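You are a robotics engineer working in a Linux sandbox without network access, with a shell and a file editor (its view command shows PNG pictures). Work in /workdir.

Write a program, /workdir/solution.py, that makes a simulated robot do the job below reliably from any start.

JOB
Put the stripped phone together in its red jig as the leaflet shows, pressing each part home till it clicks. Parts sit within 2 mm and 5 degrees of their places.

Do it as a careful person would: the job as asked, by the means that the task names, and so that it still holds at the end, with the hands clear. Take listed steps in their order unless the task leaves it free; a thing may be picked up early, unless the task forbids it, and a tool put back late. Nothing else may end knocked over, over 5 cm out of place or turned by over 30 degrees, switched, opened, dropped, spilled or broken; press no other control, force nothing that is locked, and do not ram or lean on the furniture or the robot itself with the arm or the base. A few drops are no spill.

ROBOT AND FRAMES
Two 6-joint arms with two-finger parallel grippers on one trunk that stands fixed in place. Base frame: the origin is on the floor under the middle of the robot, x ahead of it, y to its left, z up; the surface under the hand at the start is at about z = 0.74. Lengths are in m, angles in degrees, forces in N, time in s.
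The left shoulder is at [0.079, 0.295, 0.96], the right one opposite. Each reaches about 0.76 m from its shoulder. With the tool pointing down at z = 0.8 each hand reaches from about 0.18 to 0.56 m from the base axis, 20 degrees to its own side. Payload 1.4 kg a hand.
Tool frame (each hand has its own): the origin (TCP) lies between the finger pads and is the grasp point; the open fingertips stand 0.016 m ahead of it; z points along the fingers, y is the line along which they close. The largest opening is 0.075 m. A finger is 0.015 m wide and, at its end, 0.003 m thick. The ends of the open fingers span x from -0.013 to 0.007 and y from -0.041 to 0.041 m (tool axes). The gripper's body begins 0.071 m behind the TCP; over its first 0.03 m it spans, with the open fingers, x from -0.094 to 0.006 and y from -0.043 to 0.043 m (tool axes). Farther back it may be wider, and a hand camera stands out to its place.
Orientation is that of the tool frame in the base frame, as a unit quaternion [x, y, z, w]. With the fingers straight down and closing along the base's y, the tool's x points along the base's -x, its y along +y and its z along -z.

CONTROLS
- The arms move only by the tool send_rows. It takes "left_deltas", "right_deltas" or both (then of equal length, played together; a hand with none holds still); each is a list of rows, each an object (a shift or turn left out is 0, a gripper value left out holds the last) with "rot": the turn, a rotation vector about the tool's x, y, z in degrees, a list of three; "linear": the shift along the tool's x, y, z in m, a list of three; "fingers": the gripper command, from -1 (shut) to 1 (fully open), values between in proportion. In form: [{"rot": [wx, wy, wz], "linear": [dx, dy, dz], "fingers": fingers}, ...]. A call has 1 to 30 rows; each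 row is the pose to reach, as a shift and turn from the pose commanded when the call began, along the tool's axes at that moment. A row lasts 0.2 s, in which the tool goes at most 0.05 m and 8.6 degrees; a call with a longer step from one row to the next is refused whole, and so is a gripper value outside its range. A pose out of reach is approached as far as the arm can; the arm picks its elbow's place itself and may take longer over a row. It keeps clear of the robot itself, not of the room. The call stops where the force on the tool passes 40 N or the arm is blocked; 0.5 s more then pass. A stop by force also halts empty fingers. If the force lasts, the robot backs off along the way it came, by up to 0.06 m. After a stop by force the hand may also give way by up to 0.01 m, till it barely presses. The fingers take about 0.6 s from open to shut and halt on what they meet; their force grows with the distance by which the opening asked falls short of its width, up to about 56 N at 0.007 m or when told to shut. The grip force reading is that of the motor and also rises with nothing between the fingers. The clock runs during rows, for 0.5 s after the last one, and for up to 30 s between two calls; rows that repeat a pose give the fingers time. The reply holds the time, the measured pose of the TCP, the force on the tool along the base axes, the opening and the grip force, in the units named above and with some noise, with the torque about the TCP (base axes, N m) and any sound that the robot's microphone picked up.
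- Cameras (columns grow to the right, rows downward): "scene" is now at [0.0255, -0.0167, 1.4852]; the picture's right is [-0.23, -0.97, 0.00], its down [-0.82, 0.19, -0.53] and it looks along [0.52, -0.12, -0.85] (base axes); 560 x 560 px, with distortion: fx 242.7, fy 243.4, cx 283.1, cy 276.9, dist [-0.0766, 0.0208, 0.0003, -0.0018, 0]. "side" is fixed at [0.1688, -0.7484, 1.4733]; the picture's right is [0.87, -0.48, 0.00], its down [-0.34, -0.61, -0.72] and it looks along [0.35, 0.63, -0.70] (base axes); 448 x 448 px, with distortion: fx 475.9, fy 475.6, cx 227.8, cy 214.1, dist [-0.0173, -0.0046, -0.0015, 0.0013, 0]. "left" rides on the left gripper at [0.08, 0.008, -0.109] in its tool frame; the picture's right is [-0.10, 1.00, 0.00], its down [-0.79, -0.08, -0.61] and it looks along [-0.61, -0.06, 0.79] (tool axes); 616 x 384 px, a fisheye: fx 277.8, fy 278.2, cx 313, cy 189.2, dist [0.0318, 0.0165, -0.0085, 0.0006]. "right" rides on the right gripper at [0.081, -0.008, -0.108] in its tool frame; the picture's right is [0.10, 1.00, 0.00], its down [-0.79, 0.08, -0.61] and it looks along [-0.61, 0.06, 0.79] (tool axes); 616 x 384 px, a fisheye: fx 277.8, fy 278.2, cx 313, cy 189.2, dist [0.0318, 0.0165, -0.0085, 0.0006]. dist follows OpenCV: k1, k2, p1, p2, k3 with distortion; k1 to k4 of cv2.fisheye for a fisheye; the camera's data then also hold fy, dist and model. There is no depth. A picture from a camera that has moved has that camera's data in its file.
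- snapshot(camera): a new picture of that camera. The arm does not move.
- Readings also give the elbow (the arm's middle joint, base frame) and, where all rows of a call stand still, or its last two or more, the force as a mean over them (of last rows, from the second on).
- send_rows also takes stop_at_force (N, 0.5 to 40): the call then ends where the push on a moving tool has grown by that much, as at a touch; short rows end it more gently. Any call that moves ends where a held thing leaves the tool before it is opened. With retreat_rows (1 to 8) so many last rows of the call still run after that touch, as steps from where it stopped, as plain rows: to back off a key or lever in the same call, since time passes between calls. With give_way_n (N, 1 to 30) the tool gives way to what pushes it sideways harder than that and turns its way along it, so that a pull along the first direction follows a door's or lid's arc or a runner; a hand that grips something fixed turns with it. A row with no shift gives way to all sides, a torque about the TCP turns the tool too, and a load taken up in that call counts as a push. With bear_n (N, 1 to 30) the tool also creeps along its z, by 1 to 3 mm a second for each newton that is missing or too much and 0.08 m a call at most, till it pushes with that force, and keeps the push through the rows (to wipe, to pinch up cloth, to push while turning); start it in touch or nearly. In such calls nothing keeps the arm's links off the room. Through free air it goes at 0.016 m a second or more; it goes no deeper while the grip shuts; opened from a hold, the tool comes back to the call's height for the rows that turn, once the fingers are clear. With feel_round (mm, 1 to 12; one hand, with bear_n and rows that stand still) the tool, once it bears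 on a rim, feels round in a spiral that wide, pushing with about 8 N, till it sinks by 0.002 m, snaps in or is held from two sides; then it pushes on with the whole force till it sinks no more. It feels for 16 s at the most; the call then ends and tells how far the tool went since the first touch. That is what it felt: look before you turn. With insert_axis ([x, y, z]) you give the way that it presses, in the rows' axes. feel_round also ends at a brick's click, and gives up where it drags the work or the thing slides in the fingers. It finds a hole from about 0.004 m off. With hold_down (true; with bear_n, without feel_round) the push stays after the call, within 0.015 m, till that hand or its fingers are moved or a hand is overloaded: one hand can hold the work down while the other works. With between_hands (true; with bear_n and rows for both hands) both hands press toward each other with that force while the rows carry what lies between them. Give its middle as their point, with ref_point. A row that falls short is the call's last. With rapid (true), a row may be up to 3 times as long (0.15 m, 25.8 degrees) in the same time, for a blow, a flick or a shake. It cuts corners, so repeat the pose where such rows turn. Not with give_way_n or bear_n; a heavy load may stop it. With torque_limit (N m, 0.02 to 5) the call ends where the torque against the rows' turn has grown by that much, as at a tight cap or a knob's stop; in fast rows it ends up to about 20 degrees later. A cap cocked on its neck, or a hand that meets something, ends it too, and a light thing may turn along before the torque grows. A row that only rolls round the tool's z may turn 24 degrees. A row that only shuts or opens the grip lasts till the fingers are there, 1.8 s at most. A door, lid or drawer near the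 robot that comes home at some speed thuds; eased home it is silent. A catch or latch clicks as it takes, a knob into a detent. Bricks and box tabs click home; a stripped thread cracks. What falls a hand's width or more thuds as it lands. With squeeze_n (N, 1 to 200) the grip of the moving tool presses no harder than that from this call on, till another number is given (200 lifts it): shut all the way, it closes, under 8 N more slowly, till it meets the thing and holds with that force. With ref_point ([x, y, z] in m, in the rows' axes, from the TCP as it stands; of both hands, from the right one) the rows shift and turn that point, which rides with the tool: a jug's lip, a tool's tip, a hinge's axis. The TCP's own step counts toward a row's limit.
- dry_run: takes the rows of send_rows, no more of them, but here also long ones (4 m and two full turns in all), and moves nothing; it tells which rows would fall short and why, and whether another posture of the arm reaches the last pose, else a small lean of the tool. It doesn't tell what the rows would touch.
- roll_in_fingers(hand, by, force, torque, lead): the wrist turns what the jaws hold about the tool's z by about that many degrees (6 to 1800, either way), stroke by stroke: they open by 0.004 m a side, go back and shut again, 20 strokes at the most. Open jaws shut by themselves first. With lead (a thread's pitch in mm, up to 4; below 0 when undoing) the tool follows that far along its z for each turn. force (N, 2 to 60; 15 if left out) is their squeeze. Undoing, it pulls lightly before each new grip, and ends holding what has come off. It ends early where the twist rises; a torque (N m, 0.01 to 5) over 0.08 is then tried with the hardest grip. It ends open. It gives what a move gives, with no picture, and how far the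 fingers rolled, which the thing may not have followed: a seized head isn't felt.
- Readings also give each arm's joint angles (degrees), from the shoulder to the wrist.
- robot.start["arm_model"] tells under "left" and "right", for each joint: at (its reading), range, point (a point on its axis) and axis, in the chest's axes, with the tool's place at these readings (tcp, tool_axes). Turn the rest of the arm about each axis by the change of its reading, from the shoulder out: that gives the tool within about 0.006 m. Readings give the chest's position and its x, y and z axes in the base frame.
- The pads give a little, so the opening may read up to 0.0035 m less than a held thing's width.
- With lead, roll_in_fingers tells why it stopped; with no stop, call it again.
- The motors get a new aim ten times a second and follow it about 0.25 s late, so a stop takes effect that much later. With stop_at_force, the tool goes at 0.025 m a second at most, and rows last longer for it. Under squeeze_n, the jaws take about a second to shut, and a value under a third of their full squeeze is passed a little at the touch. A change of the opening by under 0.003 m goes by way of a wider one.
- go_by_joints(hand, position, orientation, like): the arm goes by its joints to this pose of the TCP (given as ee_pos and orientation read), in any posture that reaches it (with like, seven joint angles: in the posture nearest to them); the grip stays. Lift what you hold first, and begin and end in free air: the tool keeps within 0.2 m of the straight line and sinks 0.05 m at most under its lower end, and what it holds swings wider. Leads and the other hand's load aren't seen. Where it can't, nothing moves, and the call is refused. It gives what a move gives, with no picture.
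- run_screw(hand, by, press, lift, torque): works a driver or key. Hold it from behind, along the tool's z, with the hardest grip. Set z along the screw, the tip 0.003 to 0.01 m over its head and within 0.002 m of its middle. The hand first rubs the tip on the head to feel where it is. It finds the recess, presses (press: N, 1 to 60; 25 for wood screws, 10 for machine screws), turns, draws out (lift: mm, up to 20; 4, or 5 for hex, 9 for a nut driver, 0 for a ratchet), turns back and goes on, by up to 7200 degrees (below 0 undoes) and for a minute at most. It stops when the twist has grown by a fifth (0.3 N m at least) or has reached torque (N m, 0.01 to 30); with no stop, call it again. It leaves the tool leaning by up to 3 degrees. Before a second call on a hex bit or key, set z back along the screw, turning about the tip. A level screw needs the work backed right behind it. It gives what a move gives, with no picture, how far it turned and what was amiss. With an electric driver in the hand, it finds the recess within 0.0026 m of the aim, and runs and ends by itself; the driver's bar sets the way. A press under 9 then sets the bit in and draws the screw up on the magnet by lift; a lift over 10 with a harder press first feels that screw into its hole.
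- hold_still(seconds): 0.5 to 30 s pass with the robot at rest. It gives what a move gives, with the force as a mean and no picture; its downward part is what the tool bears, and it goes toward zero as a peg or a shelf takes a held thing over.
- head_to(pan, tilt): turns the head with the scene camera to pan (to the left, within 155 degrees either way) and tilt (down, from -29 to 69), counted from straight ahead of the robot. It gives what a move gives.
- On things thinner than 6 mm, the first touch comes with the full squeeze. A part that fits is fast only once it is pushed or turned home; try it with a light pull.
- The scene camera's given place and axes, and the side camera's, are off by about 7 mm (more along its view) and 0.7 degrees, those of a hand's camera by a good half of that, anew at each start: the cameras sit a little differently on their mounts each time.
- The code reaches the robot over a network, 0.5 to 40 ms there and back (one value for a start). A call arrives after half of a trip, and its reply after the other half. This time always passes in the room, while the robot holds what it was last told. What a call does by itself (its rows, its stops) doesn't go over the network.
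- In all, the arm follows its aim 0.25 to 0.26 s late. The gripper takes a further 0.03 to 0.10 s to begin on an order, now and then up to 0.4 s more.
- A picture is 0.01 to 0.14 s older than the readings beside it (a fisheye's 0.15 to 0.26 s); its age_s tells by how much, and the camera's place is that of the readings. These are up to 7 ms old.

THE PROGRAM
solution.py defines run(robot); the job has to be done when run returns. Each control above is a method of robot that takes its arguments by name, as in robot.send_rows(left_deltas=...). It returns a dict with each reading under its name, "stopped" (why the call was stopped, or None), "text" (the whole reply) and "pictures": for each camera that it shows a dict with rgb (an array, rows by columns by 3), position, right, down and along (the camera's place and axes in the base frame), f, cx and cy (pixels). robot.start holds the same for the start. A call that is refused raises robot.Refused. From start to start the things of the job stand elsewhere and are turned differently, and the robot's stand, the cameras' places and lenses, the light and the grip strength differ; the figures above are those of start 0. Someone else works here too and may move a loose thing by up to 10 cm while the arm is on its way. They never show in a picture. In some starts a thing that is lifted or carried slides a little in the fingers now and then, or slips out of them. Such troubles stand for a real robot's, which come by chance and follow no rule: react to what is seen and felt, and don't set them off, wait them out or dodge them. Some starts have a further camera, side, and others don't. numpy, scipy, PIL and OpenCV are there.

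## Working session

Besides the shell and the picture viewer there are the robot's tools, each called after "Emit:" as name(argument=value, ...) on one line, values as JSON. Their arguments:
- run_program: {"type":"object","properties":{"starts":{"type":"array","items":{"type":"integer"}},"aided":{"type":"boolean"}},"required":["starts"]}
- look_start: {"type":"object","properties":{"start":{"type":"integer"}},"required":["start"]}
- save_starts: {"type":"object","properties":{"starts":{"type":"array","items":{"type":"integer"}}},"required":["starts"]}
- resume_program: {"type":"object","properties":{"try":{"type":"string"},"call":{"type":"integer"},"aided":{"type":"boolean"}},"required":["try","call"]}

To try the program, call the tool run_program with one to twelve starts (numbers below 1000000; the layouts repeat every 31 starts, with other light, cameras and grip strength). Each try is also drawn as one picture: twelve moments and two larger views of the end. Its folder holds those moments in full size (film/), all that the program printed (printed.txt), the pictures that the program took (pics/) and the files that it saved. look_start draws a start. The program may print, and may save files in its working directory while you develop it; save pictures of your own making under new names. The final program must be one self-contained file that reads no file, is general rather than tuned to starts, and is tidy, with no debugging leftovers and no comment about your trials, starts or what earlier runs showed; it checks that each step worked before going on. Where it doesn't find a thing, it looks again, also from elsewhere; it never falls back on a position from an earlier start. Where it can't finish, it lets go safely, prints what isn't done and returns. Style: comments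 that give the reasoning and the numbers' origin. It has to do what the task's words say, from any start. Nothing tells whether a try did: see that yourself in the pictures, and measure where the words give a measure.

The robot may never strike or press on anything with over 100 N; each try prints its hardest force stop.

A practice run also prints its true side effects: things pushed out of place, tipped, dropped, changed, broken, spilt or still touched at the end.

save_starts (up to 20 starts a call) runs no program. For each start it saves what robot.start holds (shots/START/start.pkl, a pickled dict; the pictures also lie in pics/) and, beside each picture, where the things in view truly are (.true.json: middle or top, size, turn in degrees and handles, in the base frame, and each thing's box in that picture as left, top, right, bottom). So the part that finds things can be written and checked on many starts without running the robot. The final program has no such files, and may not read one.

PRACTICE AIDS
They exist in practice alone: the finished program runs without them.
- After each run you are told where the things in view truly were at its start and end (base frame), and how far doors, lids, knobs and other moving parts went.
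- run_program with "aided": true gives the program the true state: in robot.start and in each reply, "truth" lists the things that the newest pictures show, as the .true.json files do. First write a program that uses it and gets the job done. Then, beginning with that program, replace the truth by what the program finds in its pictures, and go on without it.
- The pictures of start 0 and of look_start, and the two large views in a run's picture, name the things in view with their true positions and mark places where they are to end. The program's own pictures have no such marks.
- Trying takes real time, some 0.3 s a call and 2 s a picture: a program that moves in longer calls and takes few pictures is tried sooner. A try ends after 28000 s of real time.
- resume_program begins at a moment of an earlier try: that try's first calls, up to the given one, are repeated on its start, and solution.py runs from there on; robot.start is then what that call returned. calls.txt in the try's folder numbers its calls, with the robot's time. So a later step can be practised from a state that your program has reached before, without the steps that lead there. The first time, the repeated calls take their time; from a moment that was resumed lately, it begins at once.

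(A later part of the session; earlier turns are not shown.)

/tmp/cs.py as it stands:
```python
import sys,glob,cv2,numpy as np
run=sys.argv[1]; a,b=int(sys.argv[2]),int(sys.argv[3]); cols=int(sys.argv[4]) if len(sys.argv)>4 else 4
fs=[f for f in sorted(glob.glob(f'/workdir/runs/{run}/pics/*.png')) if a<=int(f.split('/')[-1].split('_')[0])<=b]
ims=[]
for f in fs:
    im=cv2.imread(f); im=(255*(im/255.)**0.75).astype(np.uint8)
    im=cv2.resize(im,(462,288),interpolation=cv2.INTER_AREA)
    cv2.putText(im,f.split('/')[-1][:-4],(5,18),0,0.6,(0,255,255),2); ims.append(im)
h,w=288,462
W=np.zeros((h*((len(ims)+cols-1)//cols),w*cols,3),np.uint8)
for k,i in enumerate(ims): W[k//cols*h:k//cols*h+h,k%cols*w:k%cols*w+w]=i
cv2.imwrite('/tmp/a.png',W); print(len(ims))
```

View /tmp/a.png

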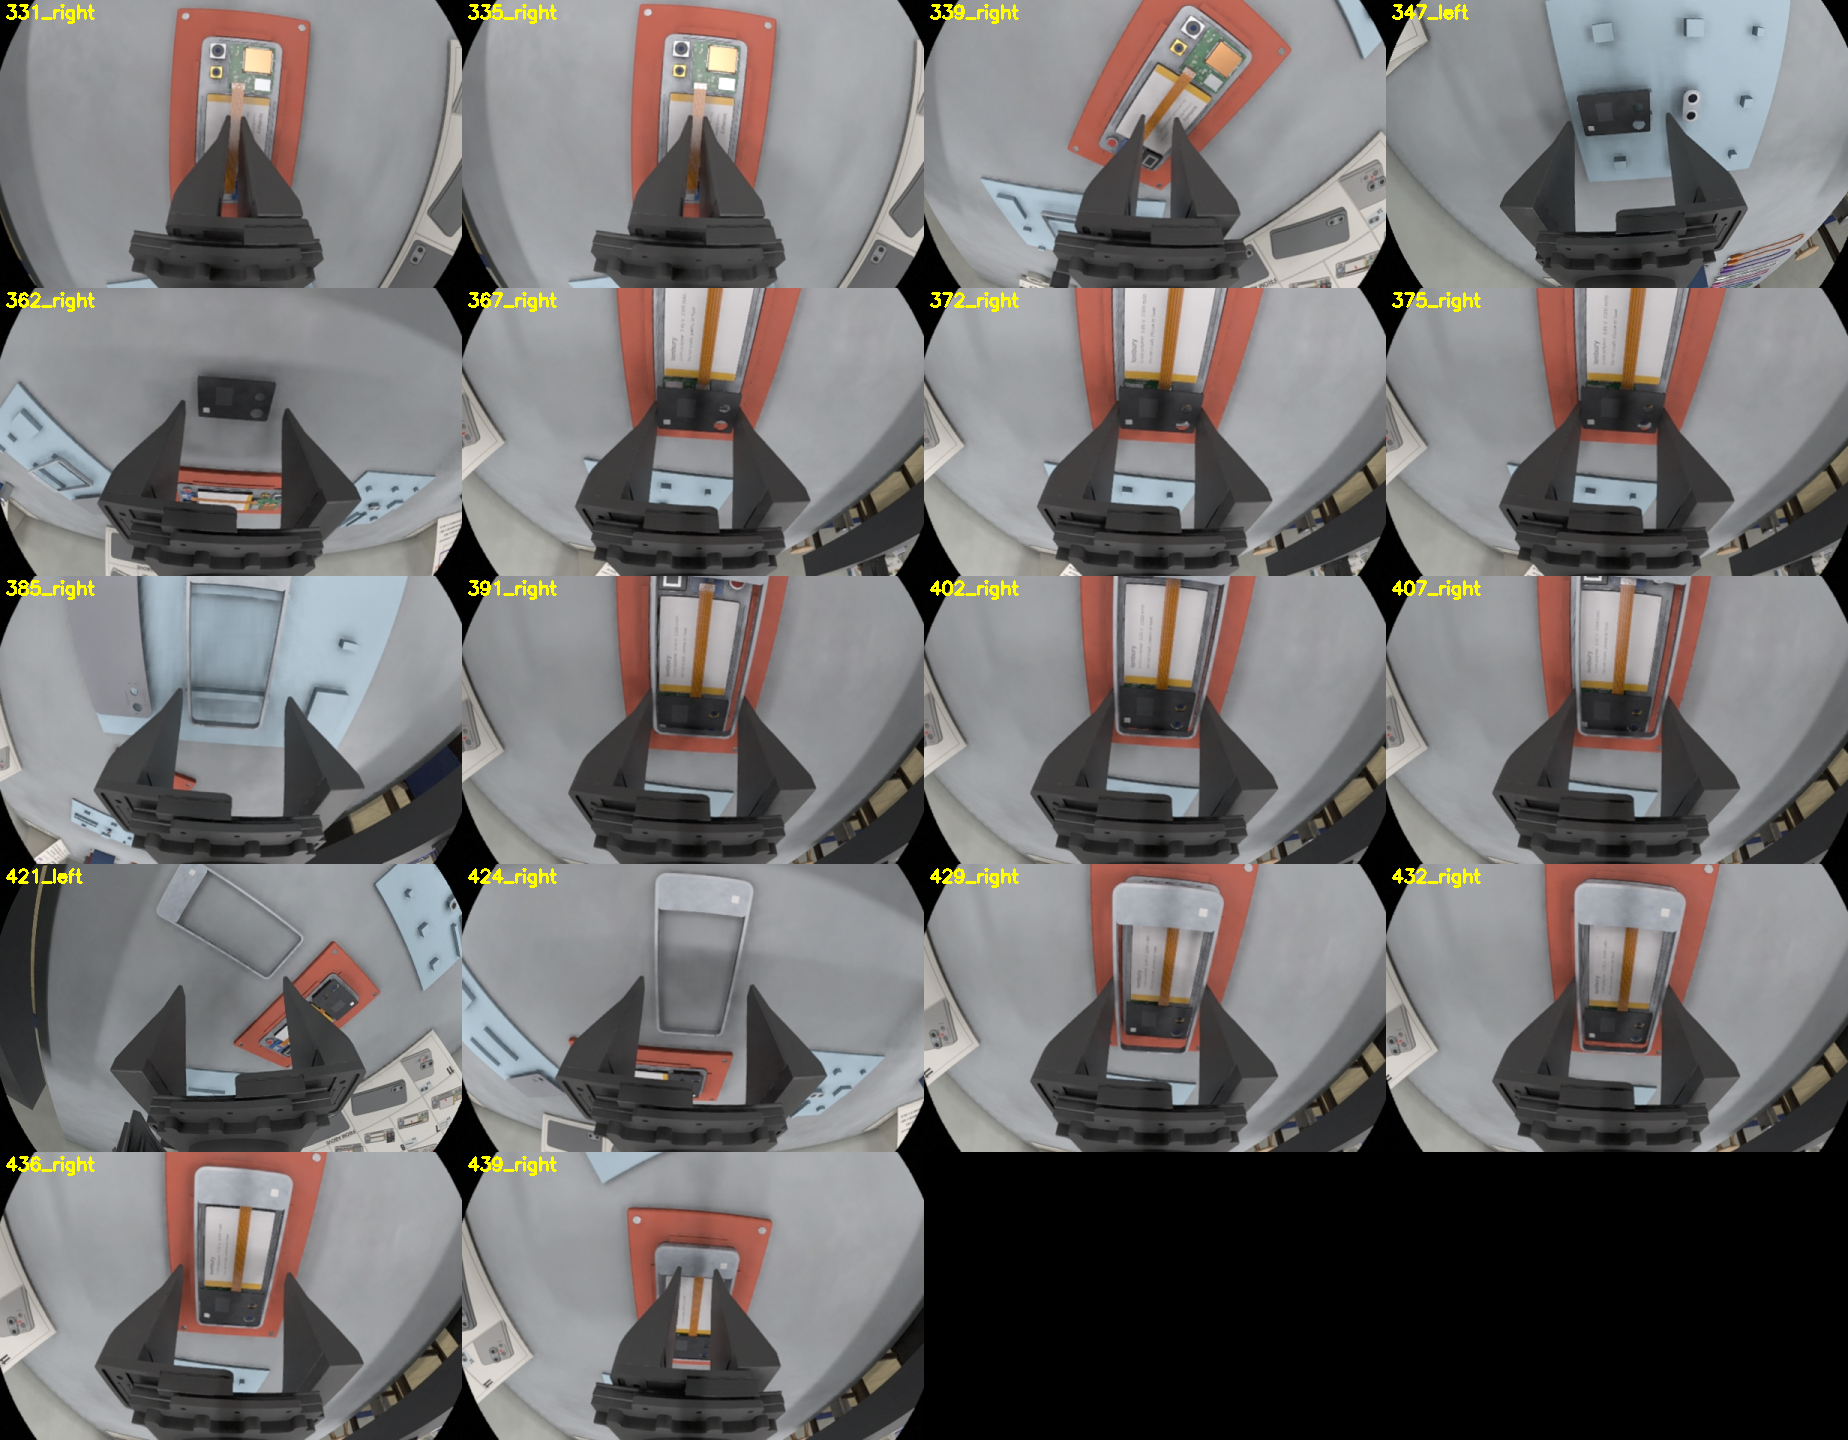

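```bash
cd /workdir; python3 /tmp/cs.py 042_start171 440 600 3; ls runs/042_start171/pics/*.png | tail -22 | xargs -n1 basename | tr '\n' ' '; cat runs/042_start171/printed.txt
```

```text
7
347_left.png 362_right.png 367_right.png 372_right.png 375_right.png 385_right.png 391_right.png 402_right.png 407_right.png 421_left.png 424_right.png 429_right.png 432_right.png 436_right.png 439_right.png 444_right.png 454_right.png 457_right.png 462_right.png 470_left.png 479_right.png 485_right.png Setback: the right arm stopped: stopped in row 3 (right hand): the force on the tool passed its limit at 40 N (the readings are from after the stop); the commanded pose is now the measured one.
Setback: the right arm stopped: stopped in row 6 (right hand): the held thing left the tool; the commanded pose is now the measured one.
All parts have clicked home.
```

View /tmp/a.png

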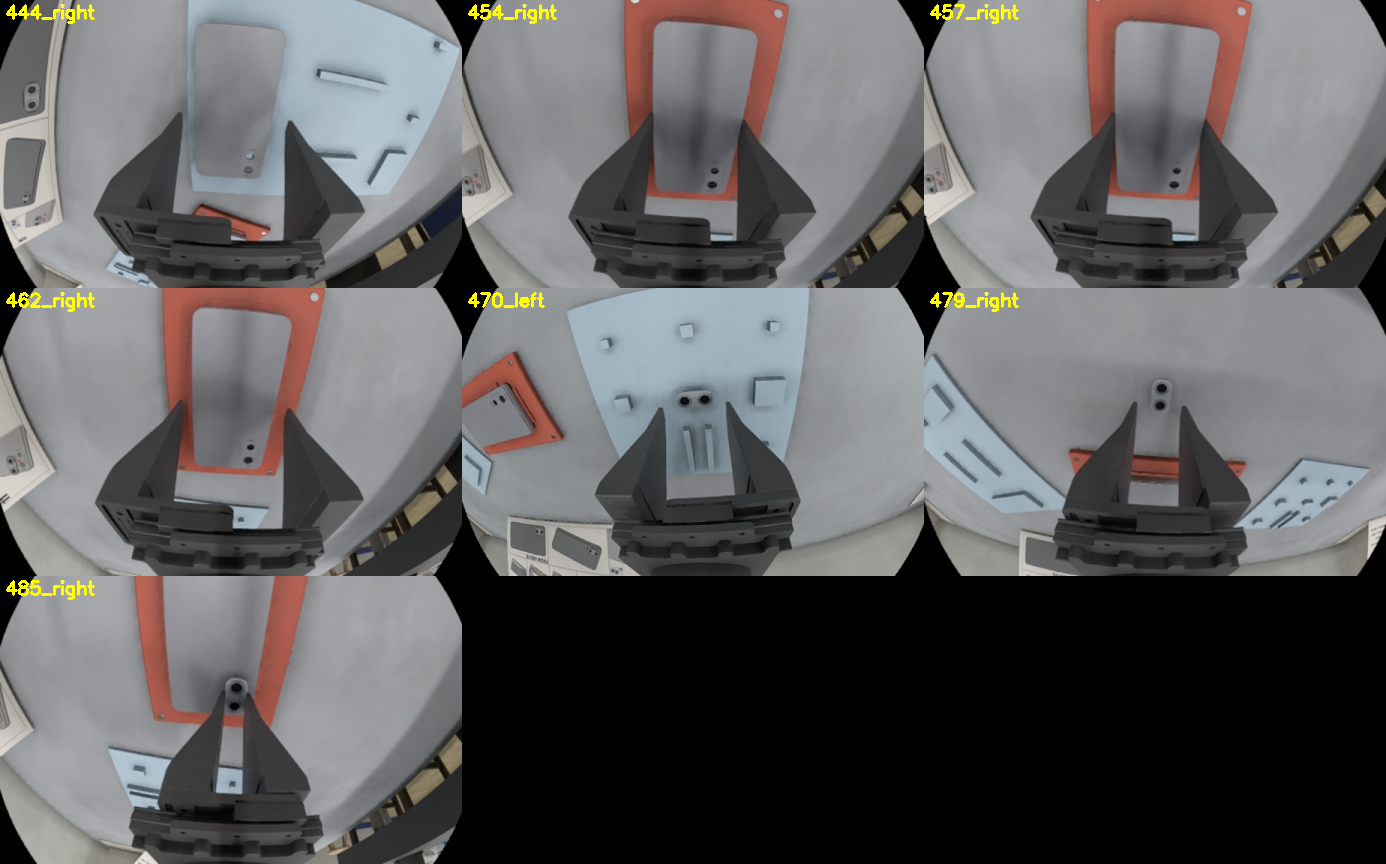

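```bash
cd /workdir; ls runs/042_start180/pics/*.png | tail -42 | xargs -n1 basename | tr '\n' ' '; sed -n 400,557p runs/042_start180/calls.txt | sed 's/ s send_rows//; s/ s snapshot/ PIC/' | tr '\n' ';'; python3 /tmp/cs.py 042_start180 470 700 4
```

```text
361_right.png 370_right.png 373_right.png 377_left.png 389_right.png 393_right.png 396_right.png 400_right.png 405_right.png 415_right.png 417_right.png 426_right.png 428_right.png 433_right.png 436_right.png 441_right.png 443_right.png 451_right.png 453_right.png 462_right.png 471_right.png 474_right.png 483_right.png 495_right.png 504_right.png 508_right.png 511_right.png 517_right.png 523_right.png 534_left.png 542_right.png 547_right.png 553_right.png 557_right.png 562_right.png 571_right.png 581_left.png 589_left.png 592_right.png 601_right.png 604_right.png 612_right.png 400 961.5;401 961.5 PIC;402 965.2;403 965.2 PIC;404 968.2;405 969.1;406 970.1;407 971.0;408 972.0;409 973.3;410 980.9;411 983.1;412 983.1 PIC;413 985.5;414 986.4;415 989.0;416 991.3;417 992.2;418 993.6;419 996.7;420 996.8 PIC;421 1003.6;422 1004.7;423 1004.7 PIC;424 1007.5;425 1010.3;426 1012.8;427 1015.2;428 1017.7;429 1018.6;430 1021.6;431 1026.5;432 1026.5 PIC;433 1029.2;434 1031.7;435 1034.2;436 1036.8;437 1039.3;438 1041.9;439 1044.4;440 1047.0;441 1049.5;442 1050.4;443 1050.5 PIC;444 1053.2;445 1055.8;446 1058.3;447 1060.8;448 1063.4;449 1065.9;450 1068.5;451 1069.4;452 1069.4 PIC;453 1072.0;454 1074.6;455 1075.5;456 1075.5 PIC;457 1078.3;458 1079.2;459 1079.2 PIC;460 1082.1;461 1083.1;462 1084.0;463 1084.9;464 1087.7;465 1087.7 PIC;466 1095.5;467 1098.4;468 1099.6;469 1102.3;470 1102.3 PIC;471 1110.1;472 1113.1;473 1114.0;474 1115.0;475 1115.9;476 1116.8;477 1118.2;478 1124.9;479 1125.8;480 1131.8;481 1131.8 PIC;482 1134.5;483 1135.4;484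 1138.5;485 1144.2;486 1145.1;487 1150.9;488 1156.1;489 1156.1 PIC;490 1159.3;491 1161.3;492 1167.1;493 1167.1 PIC;494 1169.6;495 1172.2;496 1174.5;497 1176.8;498 1177.8;499 1177.8 PIC;500 1179.1;501 1180.1;502 1185.6;503 1185.7 PIC;504 1191.1;505 1194.0;506 1195.2;507 1198.3;508 1198.3 PIC;509 1206.2;510 1209.1;511 1210.0;512 1211.0;513 1211.9;514 1212.8;515 1214.2;516 1217.5;517 1217.5 PIC;518 1223.0;519 1226.0;520 1226.9;521 1227.8;522 1229.0;523 1235.6;524 1236.3;525 1241.7;526 1241.7 PIC;527 1244.1;528 1245.0;529 1247.6;530 1251.7;531 1252.7;532 1254.0;533 1257.2;534 1257.2 PIC;535 1261.9;536 1265.0;537 1265.0 PIC;538 1267.4;539 1268.4;540 1271.1;541 1277.7;542 1281.0;543 1282.0;544 1283.3;545 1286.6;546 1286.7 PIC;547 1289.8;548 1289.8 PIC;549 1292.2;550 1293.1;551 1295.7;552 1298.2;553 1299.2;554 1300.5;555 1303.6;556 1303.7 PIC;557 1307.5;22
```

View /tmp/a.png

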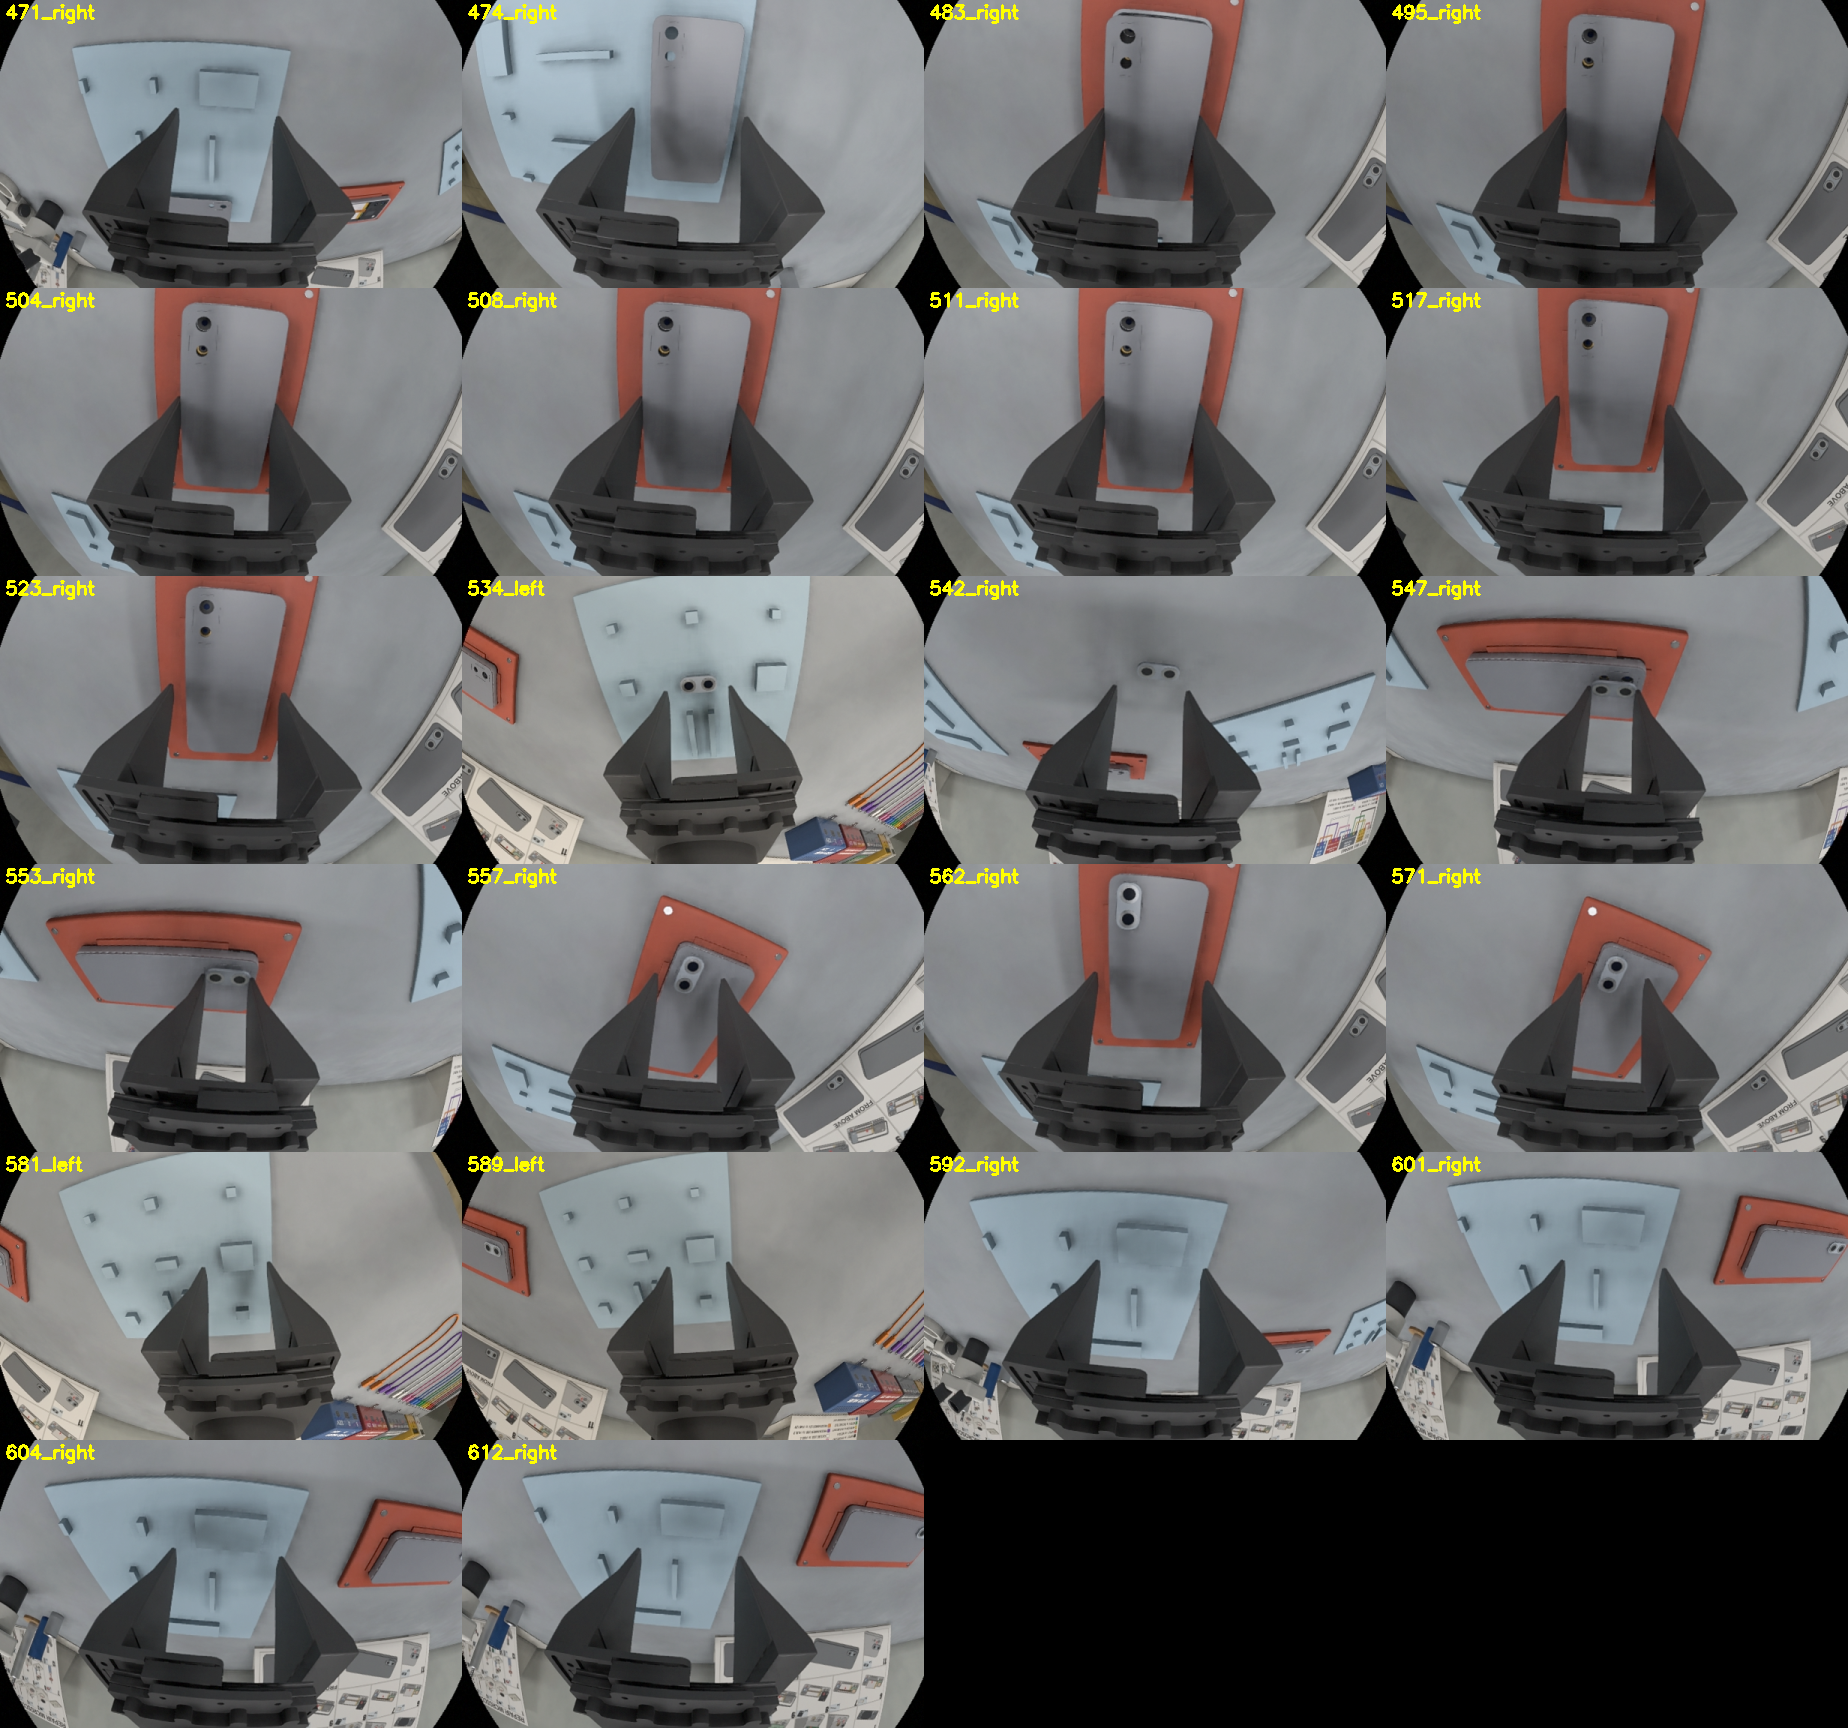

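```bash
cd /workdir; sed -n 270,412p runs/042_start180/calls.txt | sed 's/ s send_rows//; s/ s snapshot/ PIC/' | tr '\n' ';'; python3 /tmp/cs.py 042_start180 300 465 4
```

```text
270 690.8;271 691.7;272 691.7 PIC;273 694.2;274 695.1;275 695.1 PIC;276 697.6;277 698.5;278 698.6 PIC;279 701.1;280 703.6;281 706.1;282 708.7;283 711.2;284 713.8;285 716.3;286 717.2;287 717.2 PIC;288 719.7;289 722.4;290 724.9;291 725.8;292 726.8;293 727.9;294 728.8;295 732.2;296 732.2 PIC;297 739.4;298 743.7;299 743.7 PIC;300 750.6;301 754.9;302 755.0 PIC;303 758.1;304 759.7;305 760.6;306 761.4 s go_by_joints;307 762.5;308 763.3 s go_by_joints;309 766.4;310 766.4 PIC;311 773.8;312 778.1;313 778.2 PIC;314 782.5;315 782.6 PIC;316 785.8;317 787.3;318 788.3;319 789.0 s go_by_joints;320 790.1;321 790.9 s go_by_joints;322 797.5;323 801.0;324 801.0 PIC;325 803.9;326 803.9 PIC;327 810.7;328 811.8;329 818.0;330 818.0 PIC;331 820.8;332 823.1;333 825.5;334 826.4;335 829.5;336 835.6;337 836.6;338 837.7;339 844.3;340 850.3;341 850.3 PIC;342 853.8;343 855.8;344 861.1;345 861.2 PIC;346 864.0;347 865.0;348 865.0 PIC;349 866.4;350 867.3;351 870.9;352 870.9 PIC;353 878.1;354 881.1;355 882.2;356 885.4;357 885.4 PIC;358 889.4;359 892.4;360 893.3;361 894.2;362 895.2;363 896.1;364 897.4;365 900.6;366 900.6 PIC;367 903.8;368 903.8 PIC;369 907.9;370 910.8;371 911.7;372 912.6;373 913.6;374 914.5;375 915.9;376 919.0;377 919.0 PIC;378 924.6;379 924.6 PIC;380 927.8;381 928.8;382 931.7;383 936.9;384 936.9 PIC;385 939.9;386 940.9;387 940.9 PIC;388 942.5;389 943.4;390 946.9;391 947.0 PIC;392 950.4;393 950.5 PIC;394 953.5;395 954.4;396 955.4;397 956.3;398 957.2;399 958.6;400 961.5;401 961.5 PIC;402 965.2;403 965.2 PIC;404 968.2;405 969.1;406 970.1;407 971.0;408 972.0;409 973.3;410 980.9;411 983.1;412 983.1 PIC;32
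```

View /tmp/a.png

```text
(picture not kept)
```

```bash
cd /workdir; cat dev/mk.sh dev/e16.py dev/wrap.py; cat src/e_plate.py; grep -n -i "heard" runs/0[34]*/notes.txt | sed 's/.*heard/heard/' | sort | uniq -c | sort -rn | head -20
```

```text
cd /workdir; cat src/*.py dev/wrap.py dev/$1.py > solution.py; python3 -c "compile(open('solution.py').read(),'s','exec')"
def cov(robot):
    t=robot.truth.get('black board cover'); return t and (t['centre'],t['yaw'],t['tilt'],t['foot_top_z'])
def main(robot):
    pics={c:robot.snapshot(camera=c)['pictures'][c] for c in ('left','right')}
    robot.start=dict(robot.start,pictures=pics)
    job=Job(robot); job.park(job.left)
    for h in job.hands:
        h.reset(shifted(WAITING[h.name],z=40)); h.grip(75,4)
    robot.start=dict(robot.last,pictures={c:robot.snapshot(camera=c)['pictures'][c] for c in ('left','right')})
    job=Job(robot)
    for p in ORDER[:9]: job.fitted.append(p); job.lies.data[p]=p.seat; job.laid_with[p]=Grip(p,0,0); job.sounds.append('snap')
    job.lies.data[COVER]=flat(-26,-258,0,92)
    J2=Plate("jig",JIG.pieces[:2]+[Piece((136,130,128),(65,47),8,8,(8.9,0)),Piece((70,80,50),(35,33),8,8,(-44.8,7.9))],0,(1,-1,0),(1,-1,0),0.8,0.66)
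    an=Job.as_now; Job.as_now=lambda s,p: J2 if p is JIG else an(s,p)
    job.attempt(1,job.survey); note('JIG',yaw_of(job.place(JIG))); assert yaw_of(job.place(JIG))<0
    job.hunt(COVER); note('FOUND',job.shape[COVER].upset,cov(robot))
    for k in range(8):
        if not job.shape[COVER].upset: break
        job.attempt(1,job.fit,COVER); job.attempt(1,lambda:True); note('NOW',job.shape[COVER].upset,cov(robot))
    for k in range(6):
        def relay():
            hand=job.hands[k>3]; P=job.where(COVER); g=job.choose(hand,COVER,'y',[P]) 
            if g is None: hand=job.right; g=job.choose(hand,COVER,'y',[P])
            op=Job.on_post; Job.on_post=lambda s,p: p is COVER or op(s,p)
            try: ok=job.pick(hand,g)
            finally: Job.on_post=op
            if ok: job.set_down(hand); hand.look(); note('SET',hand.name,cov(robot),job.where(COVER)[:2,3],hand.tip())
        job.attempt(1,relay)
    job.assemble(); note(job.sounds,job.clicks())
import pickle, time, builtins
NOTES=open('notes.txt','w')
def note(*a): builtins.print('  ',*a,file=NOTES,flush=True)
def print(*a): note('>>',*a); builtins.print(*a)
LOG=[]
class Proxy:
    def __init__(s,r):
        s._r=r; s.start=r.start; s.Refused=r.Refused; s.tag='start'; s.last=r.start; s.truth={}; s.n=0; s.t0=time.time(); s.real={}
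        LOG.append(('start',dict(r.start),None)); s._truth(r.start)
    def _truth(s,r):
        for t in r.get('truth') or []: s.truth[t['name']]=t
    def __getattr__(s,name):
        f=getattr(s._r,name)
        def g(**kw):
            t=time.time(); r=f(**kw); s.n+=1; s._truth(r)
            a=s.real.setdefault(name,[0,0.]); a[0]+=1; a[1]+=time.time()-t
            ex=[l for l in r['text'].split('\n') if not l.startswith(('left_','right_','chest','head','clock','left joints allow','right joints allow'))]
            if name!='snapshot':
                s.last=r
                if ex: note('[%d %s]'%(s.n,name),ex)
            LOG.append((s.tag,{**s.last,**r},(name,kw)))
            return r
        return g
final_run=run
def run(robot):
    p=Proxy(robot); np.set_printoptions(precision=2,suppress=True,linewidth=200)
    try: main(p)
    finally:
        note('real time',round(time.time()-p.t0),{k:(v[0],round(v[1])) for k,v in p.real.items()},'clock',p.last['clock'])
        pickle.dump(LOG,open('log.pkl','wb'))
def true_pose(robot,name,z=None):
    t=robot.truth[name]; return flat(t['centre'][0]*1e3,t['centre'][1]*1e3,t['foot_top_z'][0]*1e3 if z is None else z,t['yaw'])
NAMES={MACRO:'macro camera',CAMERA:'main camera',BOARD:'green main board',SHIELD:'copper shield',SPEAKER:'black loudspeaker',CHARGER:'blue charging board',MOTOR:'vibration motor',BATTERY:'white phone battery',FLEX:'orange flex strip',COVER:'black board cover',FRAME:'silver inner frame',PANEL:'grey back panel',BEZEL:'twin lens bezel'}
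def tr(robot,part,job):
    t=robot.truth.get(NAMES[part]); c=robot.truth.get('bare chassis')
    if not t: return ''
    P=true_pose(robot,NAMES[part]); z=np.array(t['foot_top_z'])*1e3-740
    if c and norm((P-true_pose(robot,'bare chassis'))[:2,3])<100:
        return 'TRUTH %s tilt %s z %s'%(offset(P,true_pose(robot,'bare chassis',740)@part.seat),t['tilt'],z)
    return 'TRUTH abs %s yaw %s tilt %s z %s'%(P[:2,3],t['yaw'],t['tilt'],z)
# ---------------------------------------------------------------- plates as landmarks

def find_edges(view, plate, T, reach):
    """Where the plate's rim crosses short lines across it: model points, pixels, their normals."""
    eye = inv(T)[:3, 3]
    points, outward = [], []
    for axis in (0, 1):
        for side in (-1, 1):
            run = np.arange(5, plate.size[1 - axis] - 4, 3.0) - plate.size[1 - axis] / 2
            P = np.zeros((len(run), 3))
            P[:, axis], P[:, 1 - axis] = side * plate.size[axis] / 2, run
            # On the sides that face the camera the colour ends at the plate's foot.
            P[:, 2] = plate.foot if side * eye[axis] > plate.size[axis] / 2 else plate.top
            points.append(P)
            outward.append(np.tile(side * np.eye(3)[axis], (len(run), 1)))
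    P, out = np.vstack(points), np.vstack(outward)
    uv = view.project(carry(T, P))
    along = view.project(carry(T, P + np.cross(out, (0, 0, 0.1)))) - uv
    along /= norm(along, axis=1, keepdims=True) + 1e-9
    n = along[:, ::-1] * (1, -1)
    n *= np.sign(np.sum(n * (view.project(carry(T, P + 0.1 * out)) - uv), 1))[:, None]
    s = np.arange(-reach - 3, reach + 7.1, 0.5)
    line = uv[:, None] + s[:, None] * n[:, None]
    taken = [view.sample(line + k * along[:, None]) for k in (-1, 0, 1)]
    colour, free = np.mean([t[0] for t in taken], 0), np.all([t[1] for t in taken], 0)
    # From 3 pixels inside to 7 outside, past the plate's side, the tint must fall to plain grey.
    light = colour.mean(-1) + 10
    tint = colour @ plate.tint / light
    inner, here, outer = np.s_[:, :-20], np.s_[:, 6:-14], np.s_[:, 20:]
    likely = (free[inner] & free[here] & free[outer]
              & (abs((tint[inner] - tint[outer]) / plate.fall - 1) < 0.55)
              & (abs(np.log(light[inner] / light[outer] / plate.lighter)) < 0.7))
    if likely.any():
        # From the bench to the cream leaflet it falls as much, but doesn't begin as high.
        likely &= abs(tint[inner] - np.median(tint[inner][likely])) < 0.5 * plate.fall
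    steep = -gaussian_filter1d(colour @ plate.edge, 1.8, axis=1, order=1)[here]
    peak = np.pad((steep[:, 1:-1] >= steep[:, :-2]) & (steep[:, 1:-1] >= steep[:, 2:]), ((0, 0), (1, 1)))
    worth = steep * peak * likely / (plate.fall * light[inner])
    k, i = np.clip(worth.argmax(1), 1, steep.shape[1] - 2), np.arange(len(P))
    a, b, c = steep[i, k - 1], steep[i, k], steep[i, k + 1]
    place = s[k + 6] + 0.25 * (a - c) / np.minimum(a - 2 * b + c, -1e-9)
    good = worth[i, k] > 0.04
    return P[good], (uv + place[:, None] * n)[good], n[good], np.sum(free[:, 2 * reach] & free[:, 2 * reach + 20])


def fit_plate(view, plate, T0, prior, start=None):
    """Refines the plate's pose T0 in the camera's frame; prior is the covariance of a step from it.

    Gives the pose and its covariance, or None if the rim isn't where it should be.
    """
    weight = np.linalg.inv(prior)
    x = np.zeros(6) if start is None else unstep(inv(T0) @ start)
    for reach in (16, 10, 6, 3, 2):
        P, uv, n, in_sight = find_edges(view, plate, T0 @ step(x), reach)
        if len(P) < 20:
            return None

        def miss(x):
            return np.sum((view.project(carry(T0 @ step(x), P)) - uv) * n, 1)
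        J = slopes(miss, x)
        for scale in (0.5, 0.3, 0.2, 0.15, 0.15):
            r = miss(x)
            # Neighbouring points share their errors, so each counts as uncertain by 0.6 pixels.
            w = 1 / (1 + (r / (scale * reach)) ** 2) / max(0.6, 0.3 * reach) ** 2
            H = J.T @ (w[:, None] * J) + weight
            x = x - np.linalg.solve(H, J.T @ (w * r) + weight @ x)
    close = np.sum(abs(miss(x)) < 0.8)
    if close < max(20, 0.5 * in_sight):
        return None
    return T0 @ step(x), np.linalg.inv(H), close


def bench_grey(view, plate, T):
    """The colour of the bench round a plate, or None if too little of it shows."""
    ring = np.vstack([along_edges(at_height(outline(*(plate.size + gap)), 0), 40) for gap in (30, 60)])
    colour, free = view.sample(view.project(carry(T, ring))[None])
    return np.median(colour[free], 0) if free.sum() > 40 else None


    147 heard: snap']
      7 heard: pop']
      1 heard to go home again.
```

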